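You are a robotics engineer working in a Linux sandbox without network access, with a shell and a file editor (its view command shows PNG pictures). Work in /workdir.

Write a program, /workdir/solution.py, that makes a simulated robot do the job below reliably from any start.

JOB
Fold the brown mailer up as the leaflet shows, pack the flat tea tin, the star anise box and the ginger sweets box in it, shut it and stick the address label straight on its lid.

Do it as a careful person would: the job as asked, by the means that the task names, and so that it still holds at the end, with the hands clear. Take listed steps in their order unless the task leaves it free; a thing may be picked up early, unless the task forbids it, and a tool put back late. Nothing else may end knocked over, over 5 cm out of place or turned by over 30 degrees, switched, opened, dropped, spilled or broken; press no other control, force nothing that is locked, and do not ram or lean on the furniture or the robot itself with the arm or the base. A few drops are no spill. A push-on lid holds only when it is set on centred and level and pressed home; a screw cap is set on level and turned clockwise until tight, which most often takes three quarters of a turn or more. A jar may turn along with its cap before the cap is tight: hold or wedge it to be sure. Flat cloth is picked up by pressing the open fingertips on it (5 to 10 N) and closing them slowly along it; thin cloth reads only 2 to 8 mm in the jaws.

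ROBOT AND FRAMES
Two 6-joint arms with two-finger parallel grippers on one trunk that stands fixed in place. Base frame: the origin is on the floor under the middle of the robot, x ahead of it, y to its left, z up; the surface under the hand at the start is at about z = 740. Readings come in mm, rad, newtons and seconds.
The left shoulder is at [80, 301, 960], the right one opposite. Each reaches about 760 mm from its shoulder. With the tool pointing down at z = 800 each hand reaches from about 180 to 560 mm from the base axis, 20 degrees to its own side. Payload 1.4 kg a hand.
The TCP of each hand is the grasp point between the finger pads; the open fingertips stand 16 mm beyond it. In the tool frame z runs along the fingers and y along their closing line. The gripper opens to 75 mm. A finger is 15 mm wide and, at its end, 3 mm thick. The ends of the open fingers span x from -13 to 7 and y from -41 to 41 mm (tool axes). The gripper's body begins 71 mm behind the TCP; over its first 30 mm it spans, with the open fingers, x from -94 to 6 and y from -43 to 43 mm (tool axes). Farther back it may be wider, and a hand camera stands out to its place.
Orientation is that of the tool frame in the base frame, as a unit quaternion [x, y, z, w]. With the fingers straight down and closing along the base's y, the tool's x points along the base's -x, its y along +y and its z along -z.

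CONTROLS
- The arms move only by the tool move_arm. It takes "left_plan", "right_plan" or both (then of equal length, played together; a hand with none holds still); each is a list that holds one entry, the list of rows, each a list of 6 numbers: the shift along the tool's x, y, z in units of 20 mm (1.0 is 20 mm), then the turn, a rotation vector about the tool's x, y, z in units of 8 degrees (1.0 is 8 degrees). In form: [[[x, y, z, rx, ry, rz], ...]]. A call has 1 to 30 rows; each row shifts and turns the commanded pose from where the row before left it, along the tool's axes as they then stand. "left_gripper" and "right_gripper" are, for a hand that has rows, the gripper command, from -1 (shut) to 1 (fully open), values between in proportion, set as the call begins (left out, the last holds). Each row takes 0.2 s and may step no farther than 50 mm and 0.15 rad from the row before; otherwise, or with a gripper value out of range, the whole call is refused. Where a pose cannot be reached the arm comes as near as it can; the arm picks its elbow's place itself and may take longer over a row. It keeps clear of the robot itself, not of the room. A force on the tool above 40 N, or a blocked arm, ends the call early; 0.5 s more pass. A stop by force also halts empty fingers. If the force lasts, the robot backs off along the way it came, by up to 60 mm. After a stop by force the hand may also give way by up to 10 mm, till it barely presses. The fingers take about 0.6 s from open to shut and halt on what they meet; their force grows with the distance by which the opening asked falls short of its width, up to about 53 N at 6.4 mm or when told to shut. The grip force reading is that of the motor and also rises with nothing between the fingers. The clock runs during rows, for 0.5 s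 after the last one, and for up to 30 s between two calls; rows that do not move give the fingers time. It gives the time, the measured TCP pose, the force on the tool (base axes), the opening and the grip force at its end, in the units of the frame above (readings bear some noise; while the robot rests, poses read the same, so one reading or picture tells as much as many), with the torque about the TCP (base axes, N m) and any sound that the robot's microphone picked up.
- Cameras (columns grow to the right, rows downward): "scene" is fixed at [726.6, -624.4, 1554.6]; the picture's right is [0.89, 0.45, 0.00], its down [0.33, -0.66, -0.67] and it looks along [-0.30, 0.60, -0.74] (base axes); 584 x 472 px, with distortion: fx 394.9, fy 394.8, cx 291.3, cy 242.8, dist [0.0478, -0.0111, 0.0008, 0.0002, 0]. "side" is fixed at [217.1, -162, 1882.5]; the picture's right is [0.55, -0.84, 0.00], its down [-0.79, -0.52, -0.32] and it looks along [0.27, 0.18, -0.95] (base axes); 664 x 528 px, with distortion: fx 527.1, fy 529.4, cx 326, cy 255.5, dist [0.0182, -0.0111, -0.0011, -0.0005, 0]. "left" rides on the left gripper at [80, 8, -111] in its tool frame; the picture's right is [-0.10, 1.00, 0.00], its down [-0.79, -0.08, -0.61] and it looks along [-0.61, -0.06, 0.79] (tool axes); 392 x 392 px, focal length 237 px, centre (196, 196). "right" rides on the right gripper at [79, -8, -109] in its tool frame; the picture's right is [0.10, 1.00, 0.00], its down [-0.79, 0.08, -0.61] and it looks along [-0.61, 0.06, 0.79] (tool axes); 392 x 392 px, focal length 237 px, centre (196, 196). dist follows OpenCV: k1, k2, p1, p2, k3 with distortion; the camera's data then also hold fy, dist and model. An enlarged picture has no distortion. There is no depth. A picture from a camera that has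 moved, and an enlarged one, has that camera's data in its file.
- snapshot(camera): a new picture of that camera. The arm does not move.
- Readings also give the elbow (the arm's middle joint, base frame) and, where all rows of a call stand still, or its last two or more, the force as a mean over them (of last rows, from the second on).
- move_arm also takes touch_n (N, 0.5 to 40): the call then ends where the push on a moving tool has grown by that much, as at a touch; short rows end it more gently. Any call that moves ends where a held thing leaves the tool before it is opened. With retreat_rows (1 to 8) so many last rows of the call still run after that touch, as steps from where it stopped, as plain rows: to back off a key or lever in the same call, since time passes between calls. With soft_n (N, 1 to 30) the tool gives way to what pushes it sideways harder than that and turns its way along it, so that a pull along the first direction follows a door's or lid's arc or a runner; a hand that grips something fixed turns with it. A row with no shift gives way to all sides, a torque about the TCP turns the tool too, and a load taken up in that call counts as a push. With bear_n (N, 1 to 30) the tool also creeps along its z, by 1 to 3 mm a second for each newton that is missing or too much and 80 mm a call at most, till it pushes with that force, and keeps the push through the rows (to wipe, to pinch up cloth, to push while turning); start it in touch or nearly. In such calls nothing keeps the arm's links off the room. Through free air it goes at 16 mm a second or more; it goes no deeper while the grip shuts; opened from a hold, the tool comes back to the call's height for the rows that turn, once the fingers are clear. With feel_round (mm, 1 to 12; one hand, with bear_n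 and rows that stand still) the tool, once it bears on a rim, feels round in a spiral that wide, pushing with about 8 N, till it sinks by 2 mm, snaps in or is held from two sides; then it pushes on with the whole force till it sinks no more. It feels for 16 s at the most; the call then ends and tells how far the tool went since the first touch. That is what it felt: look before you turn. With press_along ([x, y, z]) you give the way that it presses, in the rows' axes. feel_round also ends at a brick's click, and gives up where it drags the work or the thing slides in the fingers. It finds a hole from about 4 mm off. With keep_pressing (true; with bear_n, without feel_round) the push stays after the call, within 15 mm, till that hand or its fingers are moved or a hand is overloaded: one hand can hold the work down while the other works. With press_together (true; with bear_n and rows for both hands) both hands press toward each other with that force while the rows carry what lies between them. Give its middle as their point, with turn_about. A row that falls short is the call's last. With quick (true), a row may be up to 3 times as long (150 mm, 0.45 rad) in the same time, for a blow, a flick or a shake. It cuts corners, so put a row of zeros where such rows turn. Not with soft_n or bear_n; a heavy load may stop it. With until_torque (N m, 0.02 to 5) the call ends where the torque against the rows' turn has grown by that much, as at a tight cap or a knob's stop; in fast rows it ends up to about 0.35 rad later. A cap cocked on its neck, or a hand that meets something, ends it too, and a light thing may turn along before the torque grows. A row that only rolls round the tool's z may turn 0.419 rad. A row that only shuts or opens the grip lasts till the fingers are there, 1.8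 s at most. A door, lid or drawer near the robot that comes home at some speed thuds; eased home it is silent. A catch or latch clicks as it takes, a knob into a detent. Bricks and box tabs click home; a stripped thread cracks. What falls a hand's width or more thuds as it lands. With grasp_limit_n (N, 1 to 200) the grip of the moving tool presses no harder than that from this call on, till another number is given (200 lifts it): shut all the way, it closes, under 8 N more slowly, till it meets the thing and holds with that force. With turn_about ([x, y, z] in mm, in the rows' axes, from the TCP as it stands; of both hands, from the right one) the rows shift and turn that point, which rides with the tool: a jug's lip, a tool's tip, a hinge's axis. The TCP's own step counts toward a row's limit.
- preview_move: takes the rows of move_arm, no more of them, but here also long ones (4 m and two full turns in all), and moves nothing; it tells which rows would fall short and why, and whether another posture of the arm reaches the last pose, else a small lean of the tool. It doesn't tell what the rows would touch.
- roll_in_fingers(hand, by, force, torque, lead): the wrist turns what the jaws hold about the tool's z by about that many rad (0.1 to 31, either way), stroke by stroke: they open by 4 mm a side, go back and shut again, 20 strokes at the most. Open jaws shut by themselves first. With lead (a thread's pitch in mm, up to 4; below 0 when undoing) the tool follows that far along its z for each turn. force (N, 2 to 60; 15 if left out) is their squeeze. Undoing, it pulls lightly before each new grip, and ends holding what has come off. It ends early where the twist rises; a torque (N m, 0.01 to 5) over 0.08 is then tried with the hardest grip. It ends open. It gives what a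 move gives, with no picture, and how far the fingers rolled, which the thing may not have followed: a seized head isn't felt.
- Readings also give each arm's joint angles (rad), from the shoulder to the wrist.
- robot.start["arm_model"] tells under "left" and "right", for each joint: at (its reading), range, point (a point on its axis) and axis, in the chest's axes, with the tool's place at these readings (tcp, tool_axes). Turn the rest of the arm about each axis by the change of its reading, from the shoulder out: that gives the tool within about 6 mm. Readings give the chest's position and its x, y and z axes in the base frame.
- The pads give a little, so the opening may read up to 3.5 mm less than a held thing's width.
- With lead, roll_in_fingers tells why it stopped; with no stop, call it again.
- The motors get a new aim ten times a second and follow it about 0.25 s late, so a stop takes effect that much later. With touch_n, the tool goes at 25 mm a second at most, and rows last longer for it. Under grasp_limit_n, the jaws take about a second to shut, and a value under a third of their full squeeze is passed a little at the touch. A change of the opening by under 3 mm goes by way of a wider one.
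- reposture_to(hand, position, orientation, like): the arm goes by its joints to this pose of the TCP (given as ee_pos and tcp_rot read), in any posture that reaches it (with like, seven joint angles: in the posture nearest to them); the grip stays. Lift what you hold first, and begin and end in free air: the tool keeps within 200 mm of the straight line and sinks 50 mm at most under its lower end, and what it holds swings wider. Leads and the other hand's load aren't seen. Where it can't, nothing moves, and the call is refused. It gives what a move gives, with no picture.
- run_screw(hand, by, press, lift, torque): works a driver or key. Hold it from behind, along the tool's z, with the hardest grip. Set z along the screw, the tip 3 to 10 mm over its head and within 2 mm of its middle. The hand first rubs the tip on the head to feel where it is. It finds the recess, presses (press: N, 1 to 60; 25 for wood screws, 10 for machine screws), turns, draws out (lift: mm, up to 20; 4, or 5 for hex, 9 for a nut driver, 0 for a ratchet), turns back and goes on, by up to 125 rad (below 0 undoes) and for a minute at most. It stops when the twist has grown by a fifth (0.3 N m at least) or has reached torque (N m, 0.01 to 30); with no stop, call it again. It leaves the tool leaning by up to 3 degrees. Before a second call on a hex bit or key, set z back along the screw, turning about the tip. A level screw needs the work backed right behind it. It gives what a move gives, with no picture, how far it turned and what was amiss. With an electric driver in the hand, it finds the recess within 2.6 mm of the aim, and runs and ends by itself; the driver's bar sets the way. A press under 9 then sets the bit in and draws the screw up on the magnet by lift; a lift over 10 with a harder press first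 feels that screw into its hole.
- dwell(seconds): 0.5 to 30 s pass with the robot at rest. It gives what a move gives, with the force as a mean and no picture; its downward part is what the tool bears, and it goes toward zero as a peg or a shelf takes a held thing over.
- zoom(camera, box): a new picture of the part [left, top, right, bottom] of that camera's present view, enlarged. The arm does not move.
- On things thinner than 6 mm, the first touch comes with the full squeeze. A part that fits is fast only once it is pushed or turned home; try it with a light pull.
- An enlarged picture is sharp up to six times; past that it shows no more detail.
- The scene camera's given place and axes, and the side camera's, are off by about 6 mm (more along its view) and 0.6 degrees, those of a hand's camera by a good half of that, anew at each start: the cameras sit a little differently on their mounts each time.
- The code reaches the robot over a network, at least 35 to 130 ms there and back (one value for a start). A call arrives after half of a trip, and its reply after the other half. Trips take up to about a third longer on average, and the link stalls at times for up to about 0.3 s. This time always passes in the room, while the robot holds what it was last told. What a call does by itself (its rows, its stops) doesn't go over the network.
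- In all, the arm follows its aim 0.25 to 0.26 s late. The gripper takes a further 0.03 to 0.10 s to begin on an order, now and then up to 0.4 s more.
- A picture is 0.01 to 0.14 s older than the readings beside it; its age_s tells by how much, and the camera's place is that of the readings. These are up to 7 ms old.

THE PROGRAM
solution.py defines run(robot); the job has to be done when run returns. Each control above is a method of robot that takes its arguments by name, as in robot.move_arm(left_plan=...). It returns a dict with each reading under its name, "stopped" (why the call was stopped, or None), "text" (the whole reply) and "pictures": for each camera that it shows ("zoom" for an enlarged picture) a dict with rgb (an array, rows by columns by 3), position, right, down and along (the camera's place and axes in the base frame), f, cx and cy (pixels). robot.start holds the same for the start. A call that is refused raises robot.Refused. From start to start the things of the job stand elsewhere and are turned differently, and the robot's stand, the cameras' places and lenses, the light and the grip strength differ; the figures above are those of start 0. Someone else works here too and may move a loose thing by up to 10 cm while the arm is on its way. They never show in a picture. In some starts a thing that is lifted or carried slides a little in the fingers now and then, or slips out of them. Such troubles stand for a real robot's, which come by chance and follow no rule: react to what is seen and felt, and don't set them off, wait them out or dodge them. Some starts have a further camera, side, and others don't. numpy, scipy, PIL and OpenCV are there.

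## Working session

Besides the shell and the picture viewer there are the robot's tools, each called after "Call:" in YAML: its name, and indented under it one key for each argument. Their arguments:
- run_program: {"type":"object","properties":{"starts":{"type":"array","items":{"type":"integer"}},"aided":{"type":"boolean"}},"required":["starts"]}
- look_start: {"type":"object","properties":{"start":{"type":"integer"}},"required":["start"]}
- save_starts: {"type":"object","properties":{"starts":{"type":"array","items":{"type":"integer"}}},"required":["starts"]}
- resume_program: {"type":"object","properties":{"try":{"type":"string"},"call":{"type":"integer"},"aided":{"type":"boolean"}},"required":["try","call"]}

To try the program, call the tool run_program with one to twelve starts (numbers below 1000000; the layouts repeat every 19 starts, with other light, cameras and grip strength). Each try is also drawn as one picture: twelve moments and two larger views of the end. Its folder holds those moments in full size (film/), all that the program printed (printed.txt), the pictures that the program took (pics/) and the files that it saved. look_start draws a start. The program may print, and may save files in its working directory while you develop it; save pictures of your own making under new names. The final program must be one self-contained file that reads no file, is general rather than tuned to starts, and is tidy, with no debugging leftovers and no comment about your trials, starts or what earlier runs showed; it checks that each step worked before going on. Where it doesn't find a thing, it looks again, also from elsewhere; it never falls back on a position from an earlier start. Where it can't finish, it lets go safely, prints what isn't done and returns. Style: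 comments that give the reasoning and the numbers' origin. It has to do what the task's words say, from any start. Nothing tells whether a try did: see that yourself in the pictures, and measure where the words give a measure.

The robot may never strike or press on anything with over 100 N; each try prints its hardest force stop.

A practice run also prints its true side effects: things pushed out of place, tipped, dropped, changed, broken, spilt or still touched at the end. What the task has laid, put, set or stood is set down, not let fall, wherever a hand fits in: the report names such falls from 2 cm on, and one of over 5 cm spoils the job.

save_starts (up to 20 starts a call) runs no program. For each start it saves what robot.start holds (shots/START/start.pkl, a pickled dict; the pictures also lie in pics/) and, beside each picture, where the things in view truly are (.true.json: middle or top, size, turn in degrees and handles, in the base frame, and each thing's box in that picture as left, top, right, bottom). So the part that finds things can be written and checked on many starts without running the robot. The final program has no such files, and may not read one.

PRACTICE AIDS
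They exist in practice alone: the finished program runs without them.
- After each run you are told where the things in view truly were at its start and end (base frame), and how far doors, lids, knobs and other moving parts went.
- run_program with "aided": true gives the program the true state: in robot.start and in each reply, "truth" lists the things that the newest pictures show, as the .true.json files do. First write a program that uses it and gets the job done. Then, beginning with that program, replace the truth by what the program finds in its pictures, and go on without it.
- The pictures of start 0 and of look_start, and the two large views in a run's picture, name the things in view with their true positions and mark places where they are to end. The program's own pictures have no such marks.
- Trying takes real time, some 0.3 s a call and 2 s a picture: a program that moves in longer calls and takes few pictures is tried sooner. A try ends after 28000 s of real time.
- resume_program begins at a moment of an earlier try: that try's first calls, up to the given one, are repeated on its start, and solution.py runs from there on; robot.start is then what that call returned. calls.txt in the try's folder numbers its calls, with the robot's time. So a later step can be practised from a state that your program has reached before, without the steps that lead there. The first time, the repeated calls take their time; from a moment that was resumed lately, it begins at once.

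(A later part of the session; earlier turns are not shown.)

```bash
cd /workdir && cat src/00_head.py src/10_geom.py src/20_mailer.py src/40_arm.py src/45_room.py
```

```text
import cv2
import numpy as np
from scipy import ndimage
from scipy.optimize import least_squares
from scipy.spatial.transform import Rotation

X, Y, Z = np.eye(3)


# ---------------------------------------------------------------- poses (4 x 4 matrices, mm and degrees)

def unit(v):
    v = np.asarray(v, float)
    return v / np.linalg.norm(v)


def pose(position=(0, 0, 0), axes=np.eye(3)):
    T = np.eye(4)
    T[:3, :3], T[:3, 3] = axes, position
    return T


def turn(axis, degrees, about=(0, 0, 0)):
    R = cv2.Rodrigues(unit(axis) * np.radians(degrees))[0]
    return pose(np.asarray(about, float) - R @ about, R)


def twist(v):
    """The pose of a shift v[:3] (mm) and a rotation vector v[3:] (rad)."""
    return pose(v[:3], cv2.Rodrigues(np.array(v[3:6], float))[0])


def inverse(T):
    return pose(-T[:3, :3].T @ T[:3, 3], T[:3, :3].T)


def apply(T, points):
    return np.asarray(points, float) @ T[:3, :3].T + T[:3, 3]


def rotvec(R):
    return Rotation.from_matrix(R[:3, :3]).as_rotvec()


def heading(v):
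    return np.degrees(np.arctan2(v[1], v[0]))


def toward(degrees, rise=0.0):
    """The unit vector with this heading that rises by so many degrees."""
    a, e = np.radians([degrees, rise])
    return np.array([np.cos(a) * np.cos(e), np.sin(a) * np.cos(e), np.sin(e)])


def wrap(degrees, period=360):
    return (degrees + period / 2) % period - period / 2


def level_pose(x, y, z, yaw):
    return pose((x, y, z)) @ turn(Z, yaw)


def blend(A, B, t):
    D = inverse(A) @ B
    return A @ twist(t * np.r_[D[:3, 3], rotvec(D)])


def gap(A, B):
    """How far apart two poses are: mm, degrees."""
    D = inverse(A) @ B
    return np.linalg.norm(D[:3, 3]), np.degrees(np.linalg.norm(rotvec(D)))


# ---------------------------------------------------------------- the arm's linkage
# Lengths and ranges are those of robot.start["arm_model"]. The angles here are: swing about z, three
# pitches, the wrist's lean and its roll; the left and the right arm read them with mirrored signs.

UPPER_ARM, FOREARM, WRIST_LINK, ELBOW_CRANK = 264.0, 252.23, 74.0, 0.2402
WRIST_TO_TCP = np.array([44.0, 0.0, 166.3])
SHOULDER_OUT, SHOULDER_Z = 20.0, 960.0
ARM_BASE = {"left": np.array([60.0, 300.0, 0.0]), "right": np.array([60.0, -300.0, 0.0])}
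JOINT_LOW = np.array([-2.58, -1.536, 0.035, -1.536, -1.536, -2.059])
JOINT_HIGH = np.array([2.58, 2.059, 3.054, 1.536, 1.536, 2.059])
STRAIGHT_DOWN = np.diag([-1.0, 1.0, -1.0])


def linkage(side, q):
    """The tool's pose, and a point and the axis of each joint."""
    out = np.array([np.cos(q[0]), np.sin(q[0]), 0.0])
    across = np.array([-out[1], out[0], 0.0])
    rises = np.pi / 2 - np.cumsum([q[1], q[2] - ELBOW_CRANK, q[3] + ELBOW_CRANK])
    points = [ARM_BASE[side] + SHOULDER_Z * Z]
    points.append(points[0] + SHOULDER_OUT * out)
    for length, rise in zip((UPPER_ARM, FOREARM, WRIST_LINK), rises):
        points.append(points[-1] + length * (np.cos(rise) * out + np.sin(rise) * Z))
    pitched = np.c_[out, across, Z] @ cv2.Rodrigues(Y * (q[1] + q[2] + q[3] - np.pi))[0]
    R = pitched @ cv2.Rodrigues(X * q[4])[0] @ cv2.Rodrigues(Z * q[5])[0] @ STRAIGHT_DOWN
    axes = [Z, across, across, across, pitched[:, 0], -R[:, 2]]
    return pose(points[-1] + R @ WRIST_TO_TCP, R), np.array(points + points[-1:]), np.array(axes)


def joints_for(side, T):
    """The joint angles for a tool pose, and the least room (degrees) that a joint has left; below 0 it is out of reach."""
    wrist = T[:3, 3] - T[:3, :3] @ WRIST_TO_TCP - ARM_BASE[side]
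    swing = np.arctan2(wrist[1], wrist[0])
    c, s = np.cos(swing), np.sin(swing)
    M = np.array([[c, s, 0], [-s, c, 0], [0, 0, 1]]) @ T[:3, :3] @ STRAIGHT_DOWN
    pitch, lean, roll = np.arctan2(M[0, 2], M[2, 2]), -np.arcsin(np.clip(M[1, 2], -1, 1)), np.arctan2(M[1, 0], M[1, 1])
    r = np.hypot(wrist[0], wrist[1]) - SHOULDER_OUT + WRIST_LINK * np.sin(pitch)
    h = wrist[2] - SHOULDER_Z + WRIST_LINK * np.cos(pitch)
    cosine = (r * r + h * h - UPPER_ARM ** 2 - FOREARM ** 2) / (2 * UPPER_ARM * FOREARM)
    bend = np.arccos(np.clip(cosine, -1, 1))
    rise = np.arctan2(h, r) + np.arctan2(FOREARM * np.sin(bend), UPPER_ARM + FOREARM * np.cos(bend))
    q = np.array([swing, np.pi / 2 - rise, bend + ELBOW_CRANK, 0.0, lean, roll])
    q[3] = pitch + np.pi - q[1] - q[2]
    room = min((q - JOINT_LOW).min(), (JOINT_HIGH - q).min(), bend - 0.15 - 3 * max(cosine - 1, 0))
    return q, np.degrees(room)


# ---------------------------------------------------------------- the mailer
# Its frame: the origin lies on the table under the middle of the floor panel, x runs to the right wall,
# y to the back wall. Outlines and creases are measured on an enlarged picture of the flat blank.

TABLE_Z = 740.0
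CARD = 2.8


def both_halves(half):
    return half + [(-x, y) for x, y in half[::-1] if x]


def cut_blank():
    """Each panel by name: its parent, a point on its crease, the crease's axis and its outline."""
    panels = {
        "floor": (None, None, None, both_halves([(93.3, -59.1), (93.3, 59.1)])),
        "front": ("floor", (0, -59.1), -X, both_halves(
            [(0, -117), (5.5, -118.5), (9.5, -122.5), (11, -127.9), (90.5, -127.9), (90.5, -59.1)])),
        "back": ("floor", (0, 59.1), X, both_halves([(90.5, 59.1), (90.5, 128.3)])),
        "lid": ("back", (0, 128.3), X, both_halves([(82.7, 128.3), (82.7, 242.8)])),
        "flap": ("lid", (0, 242.8), X, both_halves(
            [(77.3, 242.8), (77.3, 283.5), (75.6, 291.9), (70.9, 299.1), (63.7, 303.8), (55.3, 305.5)])),
    }
    ear = [(90.5, 62.3), (141, 62.3), (144.5, 65.7), (144.5, 110.2), (120, 123.9), (90.5, 126)]
    for s, side in ((1, "right"), (-1, "left")):
        for name, parent, crease, outline in (
                ("front ear", "front", 90.0, [(x, -y) for x, y in ear[::-1]]),
                ("back ear", "back", 90.0, ear),
                ("wall", "floor", 93.3, [(93.3, -60.5), (162.5, -60.5), (162.5, 60.5), (93.3, 60.5)]),
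                ("rim", side + " wall", 162.5, [(162.5, -56.5), (169.1, -56.3), (169.1, 56.3), (162.5, 56.5)]),
                ("liner", side + " rim", 169.1, [(169.1, -56.3), (235.7, -53.7), (235.7, 53.7), (169.1, 56.3)]),
                ("wing", "lid", 81.4, [(82.7, 130.6), (92, 132), (102, 136), (112, 142.5), (121.5, 151.5),
                                       (131, 163), (141.7, 179.5), (141.7, 215.3), (82.7, 236.3)])):
            panels[side + " " + name] = (parent, (s * crease, 0), -s * Y, [(s * x, y) for x, y in outline[::s]])
    return panels


PANELS = cut_blank()


def folded(angles):
    """For each panel the move from its place in the flat blank to its place at these crease angles."""
    moves = {"floor": np.eye(4)}
    for name, (parent, crease, axis, _) in PANELS.items():
        if parent:
            moves[name] = moves[parent] @ turn(axis, angles.get(name, 0.0), (*crease, CARD / 2))
    return moves


def cut_edges(spacing=4.0):
    """Points along the flat blank's cut edge, on its upper face, and their outward normals."""
    outlines = [np.array(p[3], np.float32) for p in PANELS.values()]
    points, normals = [], []
    for outline in outlines:
        for a, b in zip(outline, np.roll(outline, -1, 0)):
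            n = int(round(np.linalg.norm(b - a) / spacing))
            outward = unit([b[1] - a[1], a[0] - b[0]])
            for t in (np.arange(n) + 0.5) / max(n, 1):
                p = a + t * (b - a)
                if all(cv2.pointPolygonTest(o, tuple(p + d * outward), False) < 0 for o in outlines for d in (1, 8)):
                    points.append((*p, CARD))
                    normals.append((*outward, 0))
    points, normals = np.array(points), np.array(normals)
    at_tab = (abs(points[:, 0]) > 235) & (abs(abs(points[:, 1]) - 31) < 14)
    return points[~at_tab], normals[~at_tab]


BLANK_EDGE = cut_edges()


# ---------------------------------------------------------------- where a hand truly is

def gravity_torques(T, points, axes):
    """The torque (N m) of the arm's own weight at each joint, from rough masses of its links."""
    masses = np.array([0.0, 1.5, 1.0, 0.5, 0.4, 0.55])
    centres = np.array([points[0], points[1:3].mean(0), points[2:4].mean(0),
                        0.3 * points[3] + 0.7 * points[4] + 50 * axes[4], points[4], apply(T, (-44, 0, -95))])
    beyond = np.cumsum(masses[::-1])[::-1]
    levers = np.cumsum((masses[:, None] * centres)[::-1], 0)[::-1] - beyond[:, None] * points
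    return 9.81e-3 * (levers[:, 0] * axes[:, 1] - levers[:, 1] * axes[:, 0])


class Arm:
    """One arm: the pose that it was last told, and a model of how its true pose differs from its readings."""

    # The model's terms with their usual size and spread: zero errors of the joints, their give per N m,
    # their play, shift and tilt of the arm's base, shift and turn of the camera on its mount.
    USUAL = np.r_[np.zeros(6), np.radians([0, .02, .02, .25, .25, 0, 0, 0, 0, .15, .08, 0]), np.zeros(11)]
    SPREAD = np.r_[np.radians([1.5, 1.2, 1.2, 2.5, 2.5, 2.5, 0, .05, .08, .25, .25, 0, 0, .03, .03, .15, .1, 0]),
                   10, 10, 6, np.radians([1.2, 1.5]), 3, 3, 4, np.radians([.4, .4, .4])]
    # What play is left over from one picture to the next, mostly at the two joints that gravity doesn't load.
    PLAY = np.radians([.07, .02, .02, .05, .08, .15])

    def __init__(self, side, reply):
        self.side = side
        self.terms = self.USUAL.copy()
        self.sightings = []
        self.take(reply)
        self.aim = self.read
        self.mount = None

    def take(self, reply):
        self.read = pose(reply[self.side + "_ee_pos"], Rotation.from_quat(reply[self.side + "_tcp_rot"]).as_matrix())
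        self.opening = reply[self.side + "_opening"]
        self.force = np.array(reply[self.side + "_force"])

    def base(self, terms):
        foot = ARM_BASE[self.side] + SHOULDER_Z * Z
        return pose(foot) @ twist(np.r_[terms[18:23], 0]) @ pose(-foot)

    def joint_errors(self, q, terms):
        load = gravity_torques(*linkage(self.side, q))
        return terms[:6] + terms[6:12] * load + terms[12:18] * np.tanh(load / 0.05)

    def true_of(self, read, terms=None):
        terms = self.terms if terms is None else terms
        q = joints_for(self.side, read)[0]
        # The last factor restores what the linkage can't, for a pose just out of its reach.
        return (self.base(terms) @ linkage(self.side, q + self.joint_errors(q + terms[:6], terms))[0]
                @ inverse(linkage(self.side, q)[0]) @ read)

    def joints(self, T):
        """The joint readings that put the tool truly at T, and the least room (degrees) that they leave."""
        q, room = joints_for(self.side, inverse(self.base(self.terms)) @ T)
        q = q - self.joint_errors(q, self.terms)
        return q, min(room, np.degrees(min((q - JOINT_LOW).min(), (JOINT_HIGH - q).min())))

    def read_of(self, T):
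        return linkage(self.side, self.joints(T)[0])[0]

    @property
    def pose(self):
        return self.true_of(self.read)

    @property
    def goal(self):
        return self.true_of(self.aim)

    def camera(self, read=None, terms=None):
        terms = self.terms if terms is None else terms
        return self.true_of(self.read if read is None else read, terms) @ self.mount @ twist(terms[23:])

    def learn(self, camera, information):
        """Refit the model, given one more true pose of the camera."""
        _, points, axes = linkage(self.side, joints_for(self.side, self.read)[0])
        play = np.c_[np.cross(axes, camera[:3, 3] - points) @ camera[:3, :3], axes @ camera[:3, :3]].T * self.PLAY
        noise = np.linalg.inv(information) + play @ play.T + np.diag([.1, .1, .1, 3e-4, 3e-4, 3e-4]) ** 2
        self.sightings.append((self.read, inverse(camera), np.linalg.inv(np.linalg.cholesky(noise))))

        def misfit(x):
            terms = self.USUAL + self.SPREAD * x
            offs = [(seen @ self.camera(read, terms), weight) for read, seen, weight in self.sightings]
            return np.concatenate([weight @ np.r_[D[:3, 3], rotvec(D)] for D, weight in offs] + [x])

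        first = (self.terms - self.USUAL) / np.maximum(self.SPREAD, 1e-12)
        fit = least_squares(misfit, first, loss="soft_l1", f_scale=2.5, max_nfev=12)
        self.terms = self.USUAL + self.SPREAD * fit.x
        return np.sqrt(np.mean(fit.fun[:-len(first)] ** 2))


# ---------------------------------------------------------------- keeping clear

def hand_balls():
    """The hand as balls (x, y, z, radius, share of the opening), from the figures given and pictures of it."""
    balls = []
    # A finger is a wedge of 15 degrees whose one edge runs straight while the other flares toward -x.
    for z, back in ((13.5, -3), (8, -8), (2, -13), (-6, -19), (-16, -27), (-28, -37), (-41, -52), (-54, -80)):
        r = max(2.5, 1.25 + 0.15 * (16 - z))
        for x in np.linspace(7 - r, back, int(np.ceil((7 - r - back) / (2.2 * r))) + 1):
            balls += [(x, s * (1.25 + 0.15 * (16 - z)), z, r, s / 2) for s in (1, -1)]
    balls += [(x, y, -80, 15, 0) for x in (-8, -32, -56, -80) for y in (-29, 0, 29)]
    balls += [(-44, 0, z, 32, 0) for z in (-112, -140, -166)] + [(-80, 0, -108, 18, 0)]
    balls += [(x, 0, -111, 12, 0) for x in (0, 20, 40, 60)] + [(80, 0, -111, 24, 0)]
    return np.array(balls)


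HAND_BALLS = hand_balls()


def arm_balls(side, T, opening):
    """Middles and radii of balls that cover the whole arm with its tool at T."""
    _, points, axes = linkage(side, joints_for(side, T)[0])
    hand = apply(T, HAND_BALLS[:, :3] + np.outer(HAND_BALLS[:, 4] * opening, Y))
    wrist = [points[4] + 62 * axes[4], (points[3] + points[4]) / 2 + 40 * axes[4]]
    links = [points[k] + t * (points[k + 1] - points[k]) for k in (1, 2) for t in (0.2, 0.4, 0.6, 0.8, 1.0)]
    return np.r_[hand, wrist, links], np.r_[HAND_BALLS[:, 3], [40] * 12]


def block(T, low, high):
    """An obstacle: the box between two corners in the frame T."""
    low, high = np.array(low, float), np.array(high, float)
    return inverse(T @ pose((low + high) / 2)), (high - low) / 2


def block_clearance(balls, blocks):
    frames, halves = np.array([b[0] for b in blocks]), np.array([b[1] for b in blocks])
    out = abs(balls[0] @ frames[:, :3, :3].transpose(0, 2, 1) + frames[:, None, :3, 3]) - halves[:, None]
    return (np.linalg.norm(np.maximum(out, 0), axis=2) + np.minimum(out.max(2), 0) - balls[1]).min()


def ball_clearance(a, b):
    return (np.linalg.norm(a[0][:, None] - b[0], axis=2) - a[1][:, None] - b[1]).min()


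def panel_blocks(place, angles, leave_out=()):
    blocks = []
    for name, move in folded(angles).items():
        if name not in leave_out:
            outline = np.array(PANELS[name][3])
            blocks.append(block(place @ move, (*outline.min(0), 0), (*outline.max(0), CARD)))
    return blocks


TABLE = block(np.eye(4), (-500, -2000, 0), (2000, 2000, TABLE_Z))
# The slab that carries the arms and the mast on it, with the room that the robot keeps round them.
TRUNK = [block(np.eye(4), (-70, -430, 810), (182, 430, 870)), block(np.eye(4), (-100, -60, 0), (40, 60, 1700))]
```

```bash
cd /workdir && cat src/50_rig.py exp/dev.py exp/e4.py; cat mk.sh zs.sh dry.py
```

```text
# ---------------------------------------------------------------- moving

class Trouble(Exception):
    """A step did not come off."""


SIDES = ("left", "right")
OTHER = {"left": "right", "right": "left"}
TIP = np.array([2.0, 0.0, 16.0])


def hand(tip, pointing, edge, opening=0.0, finger=0):
    """The tool pose with the fingertips (or finger +1 or -1 alone) at tip, and the fingers' straight edge toward edge."""
    z = unit(pointing)
    x = unit(edge - z * np.dot(edge, z))
    axes = np.c_[x, np.cross(z, x), z]
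    return pose(np.asarray(tip, float) - axes @ (TIP + finger * opening / 2 * Y), axes)


class Rig:
    """Both arms, moved in true poses."""

    def __init__(self, robot):
        self.robot = robot
        self.arms = {side: Arm(side, robot.start) for side in SIDES}
        self.random = np.random.default_rng(0)
        self.heard = ""

    def call(self, control, **arguments):
        reply = getattr(self.robot, control)(**arguments)
        for arm in self.arms.values():
            arm.take(reply)
        self.heard += reply["text"]
        return reply

    def move(self, paths, step=20.0, swing=7.0, openings=None, **options):
        """Take each hand in paths through its true poses, all in step. Tells whether they ran to the end."""
        paths = {side: [self.arms[side].goal] + list(path) for side, path in paths.items()}
        aims = {side: [] for side in paths}
        for k in range(1, max(map(len, paths.values()))):
            legs = {side: (path[min(k, len(path)) - 1], path[min(k, len(path) - 1)]) for side, path in paths.items()}
            n = int(np.ceil(max(max(np.divide(gap(*leg), (step, swing))) for leg in legs.values()) + 1e-6))
            for side, leg in legs.items():
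                aims[side] += [self.arms[side].read_of(blend(*leg, (i + 1) / n)) for i in range(n)]
        for first in range(0, len(aims[side]), 30):
            arguments = dict(options)
            for side in paths:
                poses = [self.arms[side].aim] + aims[side][first:first + 30]
                steps = [inverse(A) @ B for A, B in zip(poses, poses[1:])]
                arguments[side + "_plan"] = [[np.r_[D[:3, 3] / 20, np.degrees(rotvec(D)) / 8].tolist() for D in steps]]
                if side in (openings or {}):
                    arguments[side + "_gripper"] = float(np.clip(openings[side] / 37.5 - 1, -1, 1))
            reply = self.call("move_arm", **arguments)
            cut_short = bool(reply["stopped"]) or "out of reach" in reply["text"]
            for side in paths:
                self.arms[side].aim = self.arms[side].read if cut_short else aims[side][first:first + 30][-1]
            if cut_short:
                return False
        return True

    def go(self, side, *poses, opening=None, **options):
        return self.move({side: poses}, openings=None if opening is None else {side: opening}, **options)

    def set_opening(self, side, opening, **options):
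        self.go(side, self.arms[side].goal, opening=opening, **options)

    def hand_view(self, side):
        arm = self.arms[side]
        view = View(self.robot.snapshot(camera=side)["pictures"][side])
        if arm.mount is None:
            arm.mount = inverse(arm.read) @ view.given
        view.camera = arm.camera()
        return view

    def route(self, side, start, end, blocks, opening, margin=12.0):
        """Tool poses that lead from start to end clear of the blocks and the other arm; None if none is found.

        It tries the straight way in joint angles, then grows a tree from either end (RRT-connect).
        """
        other = self.arms[OTHER[side]]
        other = arm_balls(other.side, other.pose, other.opening)
        arm = self.arms[side]
        base = arm.base(arm.terms)

        def tool(q):
            return base @ linkage(side, q)[0]

        def clearance(q):
            balls = arm_balls(side, tool(q), opening)
            return min(block_clearance(balls, blocks), ball_clearance(balls, other) - 8)

        ends = [joints_for(side, inverse(base) @ T)[0] for T in (start, end)]
        low = np.minimum.reduce([JOINT_LOW + 0.07 + [0, 0, 0.45, 0, 0, 0], *ends])
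        high = np.maximum.reduce([JOINT_HIGH - 0.07, *ends])
        # About how far the hand goes for one rad of each joint.
        lever = np.array([400, 400, 350, 230, 170, 90])
        # An end may lie nearer to things than the margin; the way has to draw clear from there.
        at_ends = [min(clearance(q), margin) - 0.5 for q in ends]

        def free(a, b):
            length, done = np.linalg.norm((b - a) * lever), 0.0
            while True:
                q = a + (b - a) * min(1.0, done / max(length, 1e-9))
                needed = min([margin] + [c + 0.12 * np.linalg.norm((q - e) * lever) for c, e in zip(at_ends, ends)])
                spare = clearance(q) - needed
                if spare < 0 or done >= length:
                    return spare >= 0
                done += 0.7 * spare + 5

        way = ends if free(*ends) else None
        trees = [([q], [None]) for q in ends]
        for k in range(2500):
            if way:
                break
            middle = ends[0] + self.random.uniform() * (ends[1] - ends[0])
            sample = np.clip(middle + self.random.normal(0, [.25, .3, .35, .45, .45, .5]) - [0, .2, 0, 0, 0, 0], low, high)
            nodes, parents = trees[k % 2]
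            near = int(np.argmin(np.linalg.norm((np.array(nodes) - sample) * lever, axis=1)))
            stride = self.random.uniform(20, 140) / np.linalg.norm((sample - nodes[near]) * lever)
            q = nodes[near] + (sample - nodes[near]) * min(1.0, stride)
            if not free(nodes[near], q):
                continue
            nodes.append(q)
            parents.append(near)
            far = int(np.argmin(np.linalg.norm((np.array(trees[1 - k % 2][0]) - q) * lever, axis=1)))
            if free(q, trees[1 - k % 2][0][far]):
                halves = []
                for (nodes, parents), i in zip(trees, (far, -1) if k % 2 else (-1, far)):
                    halves.append([])
                    while i is not None:
                        halves[-1].append(nodes[i])
                        i = parents[i]
                way = halves[0][::-1] + halves[1]
        if not way:
            return None

        def spaced(way):
            return [way[0]] + [q for a, b in zip(way, way[1:])
                               for q in np.linspace(a, b, int(np.linalg.norm((b - a) * lever) / 32) + 2)[1:]]

        for _ in range(2 * (len(way) > 2)):
            dense, way = spaced(way)[::-1], [way[-1]]
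            while len(dense) > 1:
                reach = next((i for i in range(len(dense) - 1, 1, -1) if free(dense[0], dense[i])), 1)
                way.append(dense[reach])
                dense = dense[reach:]
        return [tool(q) for q in spaced(way)[1:]]

    def travel(self, side, end, blocks, opening=None):
        arm = self.arms[side]
        if arm.joints(end)[1] < 0:
            raise Trouble(f"the {side} hand can't reach {end[:3, 3].round()}")
        way = self.route(side, arm.goal, end, blocks, max(arm.opening, opening or 0))
        if way is None or not self.go(side, *way, opening=opening, step=42.0, swing=8.2):
            raise Trouble(f"the {side} hand found no way to {end[:3, 3].round()}")

    def calibrate(self, side, place, blocks, count=12):
        """Learn the arm's errors from pictures of the flat blank, taken in postures that differ as much as may be."""
        arm = self.arms[side]
        view = self.hand_view(side)
        other = self.arms[OTHER[side]]
        other = arm_balls(other.side, other.pose, other.opening)
        edge = apply(place, BLANK_EDGE[0])
        stations = []
        for _ in range(20000):
            at = np.r_[place[:2, 3] + self.random.uniform(-220, 220, 2), self.random.uniform(785, 900)]
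            T = (pose(at) @ turn(toward(self.random.uniform(0, 360)), self.random.uniform(0, 70))
                 @ turn(Z, self.random.uniform(-170, 170)) @ pose(axes=STRAIGHT_DOWN))
            q, room = joints_for(side, T)
            if room < 8:
                continue
            # The lower half of the picture is filled by the gripper.
            pixels = view.project(edge, T @ arm.mount)
            pixels = pixels[(abs(pixels - (196, 105)) < (180, 92)).all(1)]
            if len(pixels) < 130 or np.linalg.eigvalsh(np.cov(pixels.T))[0] < 42 ** 2:
                continue
            balls = arm_balls(side, T, 75)
            if block_clearance(balls, blocks) > 28 and ball_clearance(balls, other) > 50:
                stations.append((T, q * [2.5, 1.5, 1, 1, 1.5, 1]))
            if len(stations) == 200:
                break
        if len(stations) < count:
            raise Trouble(f"the {side} hand can't get a view of the blank")
        postures = np.array([s[1] for s in stations])
        chosen = [int(np.argmax([s[0][2, 3] for s in stations]))]
        while len(chosen) < count + 6:
            chosen.append(int(np.argmax(np.linalg.norm(postures[:, None] - postures[chosen], axis=2).min(1))))
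        order, rest = chosen[:1], chosen[1:count]
        while rest:
            order.append(min(rest, key=lambda i: abs(postures[i] - postures[order[-1]]).max()))
            rest.remove(order[-1])
        for i in order + chosen[count:]:
            if len(arm.sightings) >= count:
                break
            way = self.route(side, arm.goal, stations[i][0], blocks, 75, margin=25)
            if way is None or not self.go(side, *way, way[-1], opening=75, step=42.0, swing=8.2):
                continue
            view = self.hand_view(side)
            reaches = (30, 20, 10, 5, 3, 2) if len(arm.sightings) < 3 else (12, 6, 3, 2)
            fit = camera_from_blank(view, inverse(place) @ view.camera, reaches)
            if fit:
                arm.learn(place @ fit[0], fit[1])
        if len(arm.sightings) < count - 4:
            raise Trouble(f"the {side} hand's camera can't make out the blank")


PARKED = {side: hand((215, s * 440, 930), toward(s * 10, -75), -toward(s * 10)) for side, s in (("left", 1), ("right", -1))}

# ======== development harness
import pickle,time,os,glob
np.set_printoptions(suppress=True,precision=1,linewidth=200)
NAMES={'front wall':'front','back wall':'back','lid':'lid','tuck flap':'flap'}
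for s_ in('left','right'): NAMES.update({s_+' outer wall':s_+' wall',s_+' wall top':s_+' rim',s_+' inner wall':s_+' liner',s_+' lid wing':s_+' wing',s_+' front ear':s_+' front ear',s_+' back ear':s_+' back ear'})
class Spy:
    """logs calls; keeps the last truth"""
    def __init__(s,robot): s._r=robot; s.start=robot.start; s.Refused=robot.Refused; s.last=robot.start; s.n=0; s.t=robot.start.get('time',0); s.hook=None
    def __getattr__(s,name):
        def f(**kw):
            if s.hook: s.hook()
            r=getattr(s._r,name)(**kw); s.n+=1
            if 'time' in r:
                s.last=r; s.t=r['time']
                ex=[l for l in r['text'].split('\n') if not l.startswith(('left_','right_','chest','time','stops so far')) and 'joints allow' not in l]
                if ex: print(f'  #{s.n}',' | '.join(ex)[:230])
            return r
        return f
def truth(rig):
    ang={};B=None
    for t in rig.robot.last.get('truth',[]):
        if t['name']=='brown mailer': B=t
        elif t['name'][13:] in NAMES: ang[NAMES[t['name'][13:]]]=t['now']
    return B,ang
def true_place(rig):
    t,ang=truth(rig); B=level_pose(*t['centre'][:2],740,t['yaw']); F=folded(ang)
    P=[(np.zeros(2),t['centre'][:2])]
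    for u in rig.robot.last['truth']:
        n=NAMES.get(u['name'][13:])
        if n:
            p=PANELS[n][0]; ok=True
            while p!='floor': ok&=p in ang; p=PANELS[p][0]
            if ok: P.append((apply(F[n],(*PANELS[n][1],1.4))[:2]+(apply(F[n],[0,{'ear':94.3*(-1 if 'front' in n else 1),'ing':184.3}.get(n[-3:],0),0])-apply(F[n],[0,0,0]))[:2],u['pivot'][:2]))
    a=np.array([p[0] for p in P]);b=np.array([p[1] for p in P])
    r=least_squares(lambda x:np.r_[(apply(level_pose(x[0],x[1],0,x[2]),np.c_[a,0*a[:,0]])[:,:2]-b).ravel(),wrap(x[2]-t['yaw'])],[*t['centre'][:2],t['yaw']])
    return level_pose(r.x[0],r.x[1],740,r.x[2])
def short(n): return ''.join(w[0].upper() for w in n.split()[:-1])+n.split()[-1]
def tell(rig,label='',side=None,only=None):
    t,ang=truth(rig); s=f'#{rig.robot.n} {label}:'
    if t: s+=f" box {t['centre'][0]:.0f},{t['centre'][1]:.0f},{t['centre'][2]:.0f} y{t['yaw']:.0f}"+(f" tilt{t['tilt']}" if t['tilt'] else '')
    s+=' '+' '.join(f'{short(n)}={a:.0f}' for n,a in sorted(ang.items()) if abs(a)>=1 and (only is None or any(o in n for o in only)))
    for h in ([side] if isinstance(side,str) else side or []):
        a=rig.arms[h]; B=inverse(rig.place)
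        s+=f' |{h[0]} tip {apply(B@a.pose,TIP)} err {apply(B@a.pose,TIP)-apply(B@a.goal,TIP)} F {B[:3,:3]@a.force} op {a.opening}'
    print(s)
def zoom_at(rig,name,P,rad):
    v=rig.fixed[name]; u=v.project(P); w=v.K[0,0]*rad/np.linalg.norm(P-v.camera[:3,3]); H,W=v.shape
    return rig.robot.zoom(camera=name,box=[float(np.clip(x,0,m)) for x,m in zip([u[0]-w*1.24,u[1]-w,u[0]+w*1.24,u[1]+w],[W,H,W,H])])
def peek(rig,p=(0,0,50),rad=170,cams=('scene',)):
    for c in cams: zoom_at(rig,c,apply(rig.place,p),rad)
def key(r): return '%.1f_%s_%s'%(r['time'],'_'.join('%.0f'%x for x in r['left_ee_pos']),'_'.join('%.0f'%x for x in r['right_ee_pos']))
def begin(robot,cls=None):
    spy=Spy(robot); rig=(cls or Rig)(spy); rig.resumed=False
    os.makedirs('/workdir/state',exist_ok=True)
    if robot.start.get('time',1)>0:
        r=robot.start; want=np.r_[r['time']*3,r['left_ee_pos'],r['right_ee_pos']]
        fs=sorted(glob.glob('/workdir/state/*.pkl'),key=os.path.getmtime)[::-1]
        d=[np.abs(np.array([float(x) for x in os.path.basename(f)[:-4].split('_')])*[3,1,1,1,1,1,1]-want).max() for f in fs]
        n,st=pickle.load(open(fs[int(np.argmin(d))],'rb')); print('resumed at call',n,'time',r['time'],'mismatch %.1f'%min(d)); spy.n=n
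        for k,v in st.items():
            if k=='arms':
                for h in v: rig.arms[h].__dict__.update(v[h])
            elif k=='fixed':
                rig.fixed={}
                for h in v: rig.fixed[h]=View.__new__(View); rig.fixed[h].__dict__.update(v[h])
            else: setattr(rig,k,v)
        rig.resumed=True
    done=set()
    def hook():
        k=key(spy.last)
        if spy.last is robot.start or k in done: return
        done.add(k)
        st={k:v for k,v in rig.__dict__.items() if k not in('robot','heard')}; st['arms']={h:a.__dict__ for h,a in rig.arms.items()}
        if 'fixed' in st: st['fixed']={h:{a:b for a,b in v.__dict__.items() if a!='rgb'} for h,v in rig.fixed.items()}
        st['last_reply']=spy.last; pickle.dump((spy.n,st),open(f'/workdir/state/{k}.pkl','wb'))
    spy.hook=hook
    return rig
def mark(rig,label='mark'):
    rig.call('dwell',seconds=0.5); rig.robot.hook(); tell(rig,label+' t=%.0f'%rig.robot.t)
def aided_start(rig):
    rig.fixed={}
    for c in('scene','side'):
        if c in rig.robot.start['pictures']: v=View(rig.robot.start['pictures'][c]); v.shape=v.rgb.shape[:2]; rig.fixed[c]=v
    rig.place=true_place(rig); rig.blocks=[TABLE]+TRUNK
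    for t in rig.robot.start['truth']:
        if t['name']=='address label': rig.blocks.append(block(level_pose(*t['centre'][:2],740,t['yaw']),(-60,-45,0),(60,100,78)))
        if t['name'].endswith(('box','tin')): rig.blocks.append(block(level_pose(*t['centre'][:2],740,t['yaw']),(-26,-43,0),(26,43,17)))
    for h in ('right','left'): rig.travel(h,PARKED[h],rig.blocks)
    for h in SIDES:
        rig.calibrate(h,rig.place,rig.blocks); rig.travel(h,PARKED[h],rig.blocks,opening=0)
        t=rig.arms[h].terms; print(h,len(rig.arms[h].sightings),np.degrees(t[:6]),t[18:21],np.degrees(t[21:23]),t[23:26])
def best(rig,h,cands):
    """cands: lists of poses; the one with the most joint room"""
    sc=[min(rig.arms[h].joints(T)[1] for T in c) for c in cands]; i=int(np.argmax(sc))
    if sc[i]<3: print('  little room',h,np.round(sc))
    return i
def obstacles(rig,**kw): return rig.blocks+panel_blocks(rig.place,{**truth(rig)[1],**kw})
def press(rig,Ts,depth=3.5):
    rig.move({h:[pose([0,0,4])@T,pose([0,0,-depth+1])@T] for h,T in Ts.items()},step=8)
    dz={h:rig.arms[h].pose[2,3]-rig.arms[h].goal[2,3]-depth for h in Ts}
    rig.move({h:[pose([0,0,dz[h]])@rig.arms[h].goal] for h in Ts})
def run(robot):
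    rig=begin(robot); B=rig.place
    T=B@hand((-50,20,3),toward(0,-60),-Y); press(rig,{'left':T},6); tell(rig,'hold','left')
    def P(an,r=42): return B@hand((90+r*np.cos(np.radians(an)),-103,r*np.sin(np.radians(an))),toward(200,-33),-Z)
    rig.travel('right',P(15,75),obstacles(rig)); rig.go('right',P(-7,70),P(-12,46),step=10); tell(rig,'under','right'); peek(rig,rad=200)
    last=-10
    for an in (10,30,60,90,120,150):
        rig.go('right',*[P(x) for x in range(last,an+1,10)],step=10);tell(rig,an,'right')
        if an in(150,): peek(rig)
        last=max(-10,an-110)
        rig.go('right',*[P(x) for x in range(an,last,-20)],P(last),step=20);tell(rig,'rel')
    rig.call('dwell',seconds=10);tell(rig,'wait',SIDES)
    mark(rig)
#!/bin/sh
cd /workdir; cat src/[0-8]*.py exp/dev.py "$@" > solution.py && python3 -m py_compile solution.py
#!/bin/sh
# montage of the last run's zooms: zs.sh cols scale [sed-range]
cd /workdir; d=${D:-$(ls -dt runs/* | head -1)}; python3 mont.py v/a.png $1 $2 $(ls $d/pics/*.png | grep -v /000_ | sed -n "${3:-1,\$}p")
"""dry.py RUN CALL : run solution.py against ideal kinematics from a saved state"""
import sys,re
exec(open('solution.py').read().replace("spy.hook=hook","spy.hook=lambda:None"))
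t=[float(l.split()[1]) for l in open(glob.glob(f'runs/{int(sys.argv[1].split(":")[0]):03d}_*{(sys.argv[1].split(":")+[""])[1]}')[0]+'/calls.txt') if l.split()[0]==sys.argv[2]][0]
fs=[f for f in sorted(glob.glob('state/*.pkl'),key=os.path.getmtime) if abs(float(os.path.basename(f).split('_')[0])-t)<0.35 and pickle.load(open(f,'rb'))[0]==int(sys.argv[2])]
n,st=pickle.load(open(fs[-1],'rb'))
class Mock:
    class Refused(Exception): pass
    def __init__(s):
        s.T={h:st['arms'][h]['read'] for h in SIDES}; s.op={h:st['arms'][h]['opening'] for h in SIDES}; s.t=t; s.n=n
        B=st['place']; s.truth=st.get('last_reply',{}).get('truth') or [{'name':'brown mailer','centre':B[:3,3],'yaw':heading(B[:3,0]),'tilt':0}]
        s.start=s.reply(); s.T={h:st['arms'][h]['aim'] for h in SIDES}
    def reply(s):
        r={'time':s.t,'text':'','stopped':None,'truth':s.truth,'pictures':{}}
        for h in SIDES: r.update({h+'_ee_pos':s.T[h][:3,3],h+'_tcp_rot':Rotation.from_matrix(s.T[h][:3,:3]).as_quat(),h+'_opening':s.op[h],h+'_force':[0,0,0]})
        return r
    def move_arm(s,**k):
        s.n+=1; w={}
        for i in range(len((k.get('left_plan') or k['right_plan'])[0])):
            for h in SIDES:
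                if h+'_plan' in k:
                    r=np.array(k[h+'_plan'][0][i]); assert np.linalg.norm(r[:3])<2.5 and np.linalg.norm(r[3:])<1.074,r
                    s.T[h]=s.T[h]@twist(np.r_[r[:3]*20,np.radians(r[3:]*8)])
                    if h+'_gripper' in k: s.op[h]=round((k[h+'_gripper']+1)*37.5,1)
            s.t+=.2
            b={}
            for h in SIDES:
                a=Arm.__new__(Arm); a.__dict__.update(st['arms'][h]); b[h]=arm_balls(h,a.true_of(s.T[h]),s.op[h])
                for nm,v in (('room',joints_for(h,s.T[h])[1]-1),('trunk',block_clearance(b[h],TRUNK)-8),('blocks',block_clearance(b[h],st['blocks'][3:])-3)):
                    if v<0 and h+'_plan' in k: w[h+' '+nm]=min(w.get(h+' '+nm,0),round(v,1))
            v=ball_clearance(b['left'],b['right'])
            if v<10: w['hands']=min(w.get('hands',99),round(v,1))
        if w: print(f'  !! #{s.n}',{a:float(b) for a,b in w.items()})
        s.t+=.6; return s.reply()
    def dwell(s,seconds): s.n+=1; s.t+=seconds; return s.reply()
    def zoom(s,**k): s.n+=1; return {}
tell=lambda *a,**k:None
m=Mock(); run(m); print('dry ok: %d calls, %.0f s'%(m.n-n,m.t-t))
```

```bash
cd /workdir && cat src/30_vision.py; ls v pics shots/11/pics; cat tr.py
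```

```text
# ---------------------------------------------------------------- pictures

class View:
    """A picture without lens distortion, and the pose of its camera (x right, y down, z ahead)."""

    def __init__(self, picture):
        self.K = np.array([[picture["f"], 0, picture["cx"] - 0.5],
                           [0, picture.get("fy", picture["f"]), picture["cy"] - 0.5], [0, 0, 1.0]])
        self.rgb = np.asarray(picture["rgb"], np.float32)
        if picture.get("dist") is not None:
            self.rgb = cv2.undistort(self.rgb, self.K, np.array(picture["dist"], float))
        axes = np.c_[picture["right"], picture["down"], picture["along"]]
        self.given = pose(picture["position"], Rotation.from_matrix(axes).as_matrix())
        self.camera = self.given

    def project(self, points, camera=None):
        local = apply(inverse(self.camera if camera is None else camera), points)
        return (local / np.maximum(local[..., 2:], 1.0))[..., :2] * np.diag(self.K)[:2] + self.K[:2, 2]

    def rays(self, pixels):
        pixels = np.asarray(pixels, float)
        local = np.concatenate([(pixels - self.K[:2, 2]) / np.diag(self.K)[:2], np.ones_like(pixels[..., :1])], -1)
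        return local @ self.camera[:3, :3].T

    def on_level(self, pixels, z):
        rays = self.rays(pixels)
        return self.camera[:3, 3] + rays * (z - self.camera[2, 3]) / rays[..., 2:]

    def sample(self, pixels):
        """The colours at a 2-D array of pixels; black outside the picture."""
        return cv2.remap(self.rgb, np.clip(pixels, -9, 9999).astype(np.float32), None, cv2.INTER_LINEAR)


def warmth(rgb):
    """Red over blue as a logarithm: about 0.55 on the card and -0.3 on the table, in light and in shadow."""
    return np.log((rgb[..., 0] + 4) / (rgb[..., 2] + 4))


def card_on_table(view, points, normals, camera, reach):
    """Seek the step from card to table across each model edge point, up to reach pixels off.

    Returns the pixels found, the edges' normals in the picture and which of them are clear steps.
    """
    at = view.project(points, camera)
    along = view.project(points + np.cross(Z, normals), camera) - at
    across = np.c_[along[:, 1], -along[:, 0]] / (np.linalg.norm(along, axis=1, keepdims=True) + 1e-9)
    across *= np.sign(np.sum(across * (view.project(points + normals, camera) - at), 1, keepdims=True))
    pad = 10
    offsets = np.arange(-2 * reach - pad, 2 * reach + pad + 1) * 0.5
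    rgb = view.sample(at[:, None] + across[:, None] * offsets[:, None])
    warm = warmth(ndimage.uniform_filter1d(rgb, 3, axis=1))
    inner, outer = warm[:, :-2 * pad], warm[:, 2 * pad:]
    # Red less most of blue is near zero both on the table and on the card's dark cut face.
    brown = rgb[..., 0] - 0.8 * rgb[..., 2]
    fall = -ndimage.gaussian_filter1d(brown, 1.5, axis=1, order=1)
    score = np.where((inner > 0.22) & (outer < 0.05) & (inner - outer > 0.45), fall[:, pad:-pad], 0)
    best = pad + np.argmax(score * (1 - 0.3 * abs(offsets[pad:-pad]) / reach), 1)
    a, b, c = (fall[np.arange(len(at)), best + k] for k in (-1, 0, 1))
    found = (score.max(1) > 1) & (b >= a) & (b >= c)
    shift = offsets[best] + 0.25 * (c - a) / np.maximum(2 * b - a - c, 1e-6)
    return at + across * np.where(found, shift, 0)[:, None], across, found


def camera_from_blank(view, camera, reaches):
    """Refine a camera's pose in the flat blank's frame. Returns it with its information matrix, or None."""
    points, normals = BLANK_EDGE
    for reach in reaches:
        pixels, across, found = card_on_table(view, points, normals, camera, reach)
        if found.sum() < 60:
            return None

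        def misfit(v):
            off = np.sum((view.project(points[found], camera @ twist(v)) - pixels[found]) * across[found], 1)
            return np.r_[off, 0.02 * reach * v * [1, 1, 1, 100, 100, 100]]

        fit = least_squares(misfit, np.zeros(6), loss="cauchy", f_scale=reach / 5, x_scale=[1, 1, 1, .005, .005, .005])
        camera = camera @ twist(fit.x)
    close = abs(fit.fun[:-6]) < 0.3 * reaches[-1]
    if close.sum() < max(80, 0.8 * len(close)):
        return None
    # Neighbouring edge points err alike, so each counts as good to half a pixel only.
    jacobian = fit.jac[:-6][close] / 0.5
    return camera, jacobian.T @ jacobian
pics:

shots/11/pics:
000_left.json
000_left.png
000_left.true.json
000_right.json
000_right.png
000_right.true.json
000_scene.json
000_scene.png
000_scene.true.json
000_side.json
000_side.png
000_side.true.json

v:
a.png
blank.png
m0.png
m1.png
import json,glob,pickle,numpy as np
def truth(i):
    T={}
    for f in glob.glob(f'shots/{i}/pics/*.true.json'):
        for t in json.load(open(f))['things']: T[t['name']]=t
    return T
if __name__=='__main__':
  for i in range(19):
    T=truth(i)
    s=pickle.load(open(f'shots/{i}/start.pkl','rb'))
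    print(i,' | '.join(f"{n[:6]} {T[n]['centre']} {T[n]['size']} {T[n]['yaw']}" for n in ['brown mailer','flat tea tin','star anise box','ginger sweets box','address label'] if n in T).replace('.0',''))
    print('    ',s['left_ee_pos'],s['right_ee_pos'],s['chest position'],s['chest axes'][0],len(T))
  for n,t in truth(15).items(): print(t)
```

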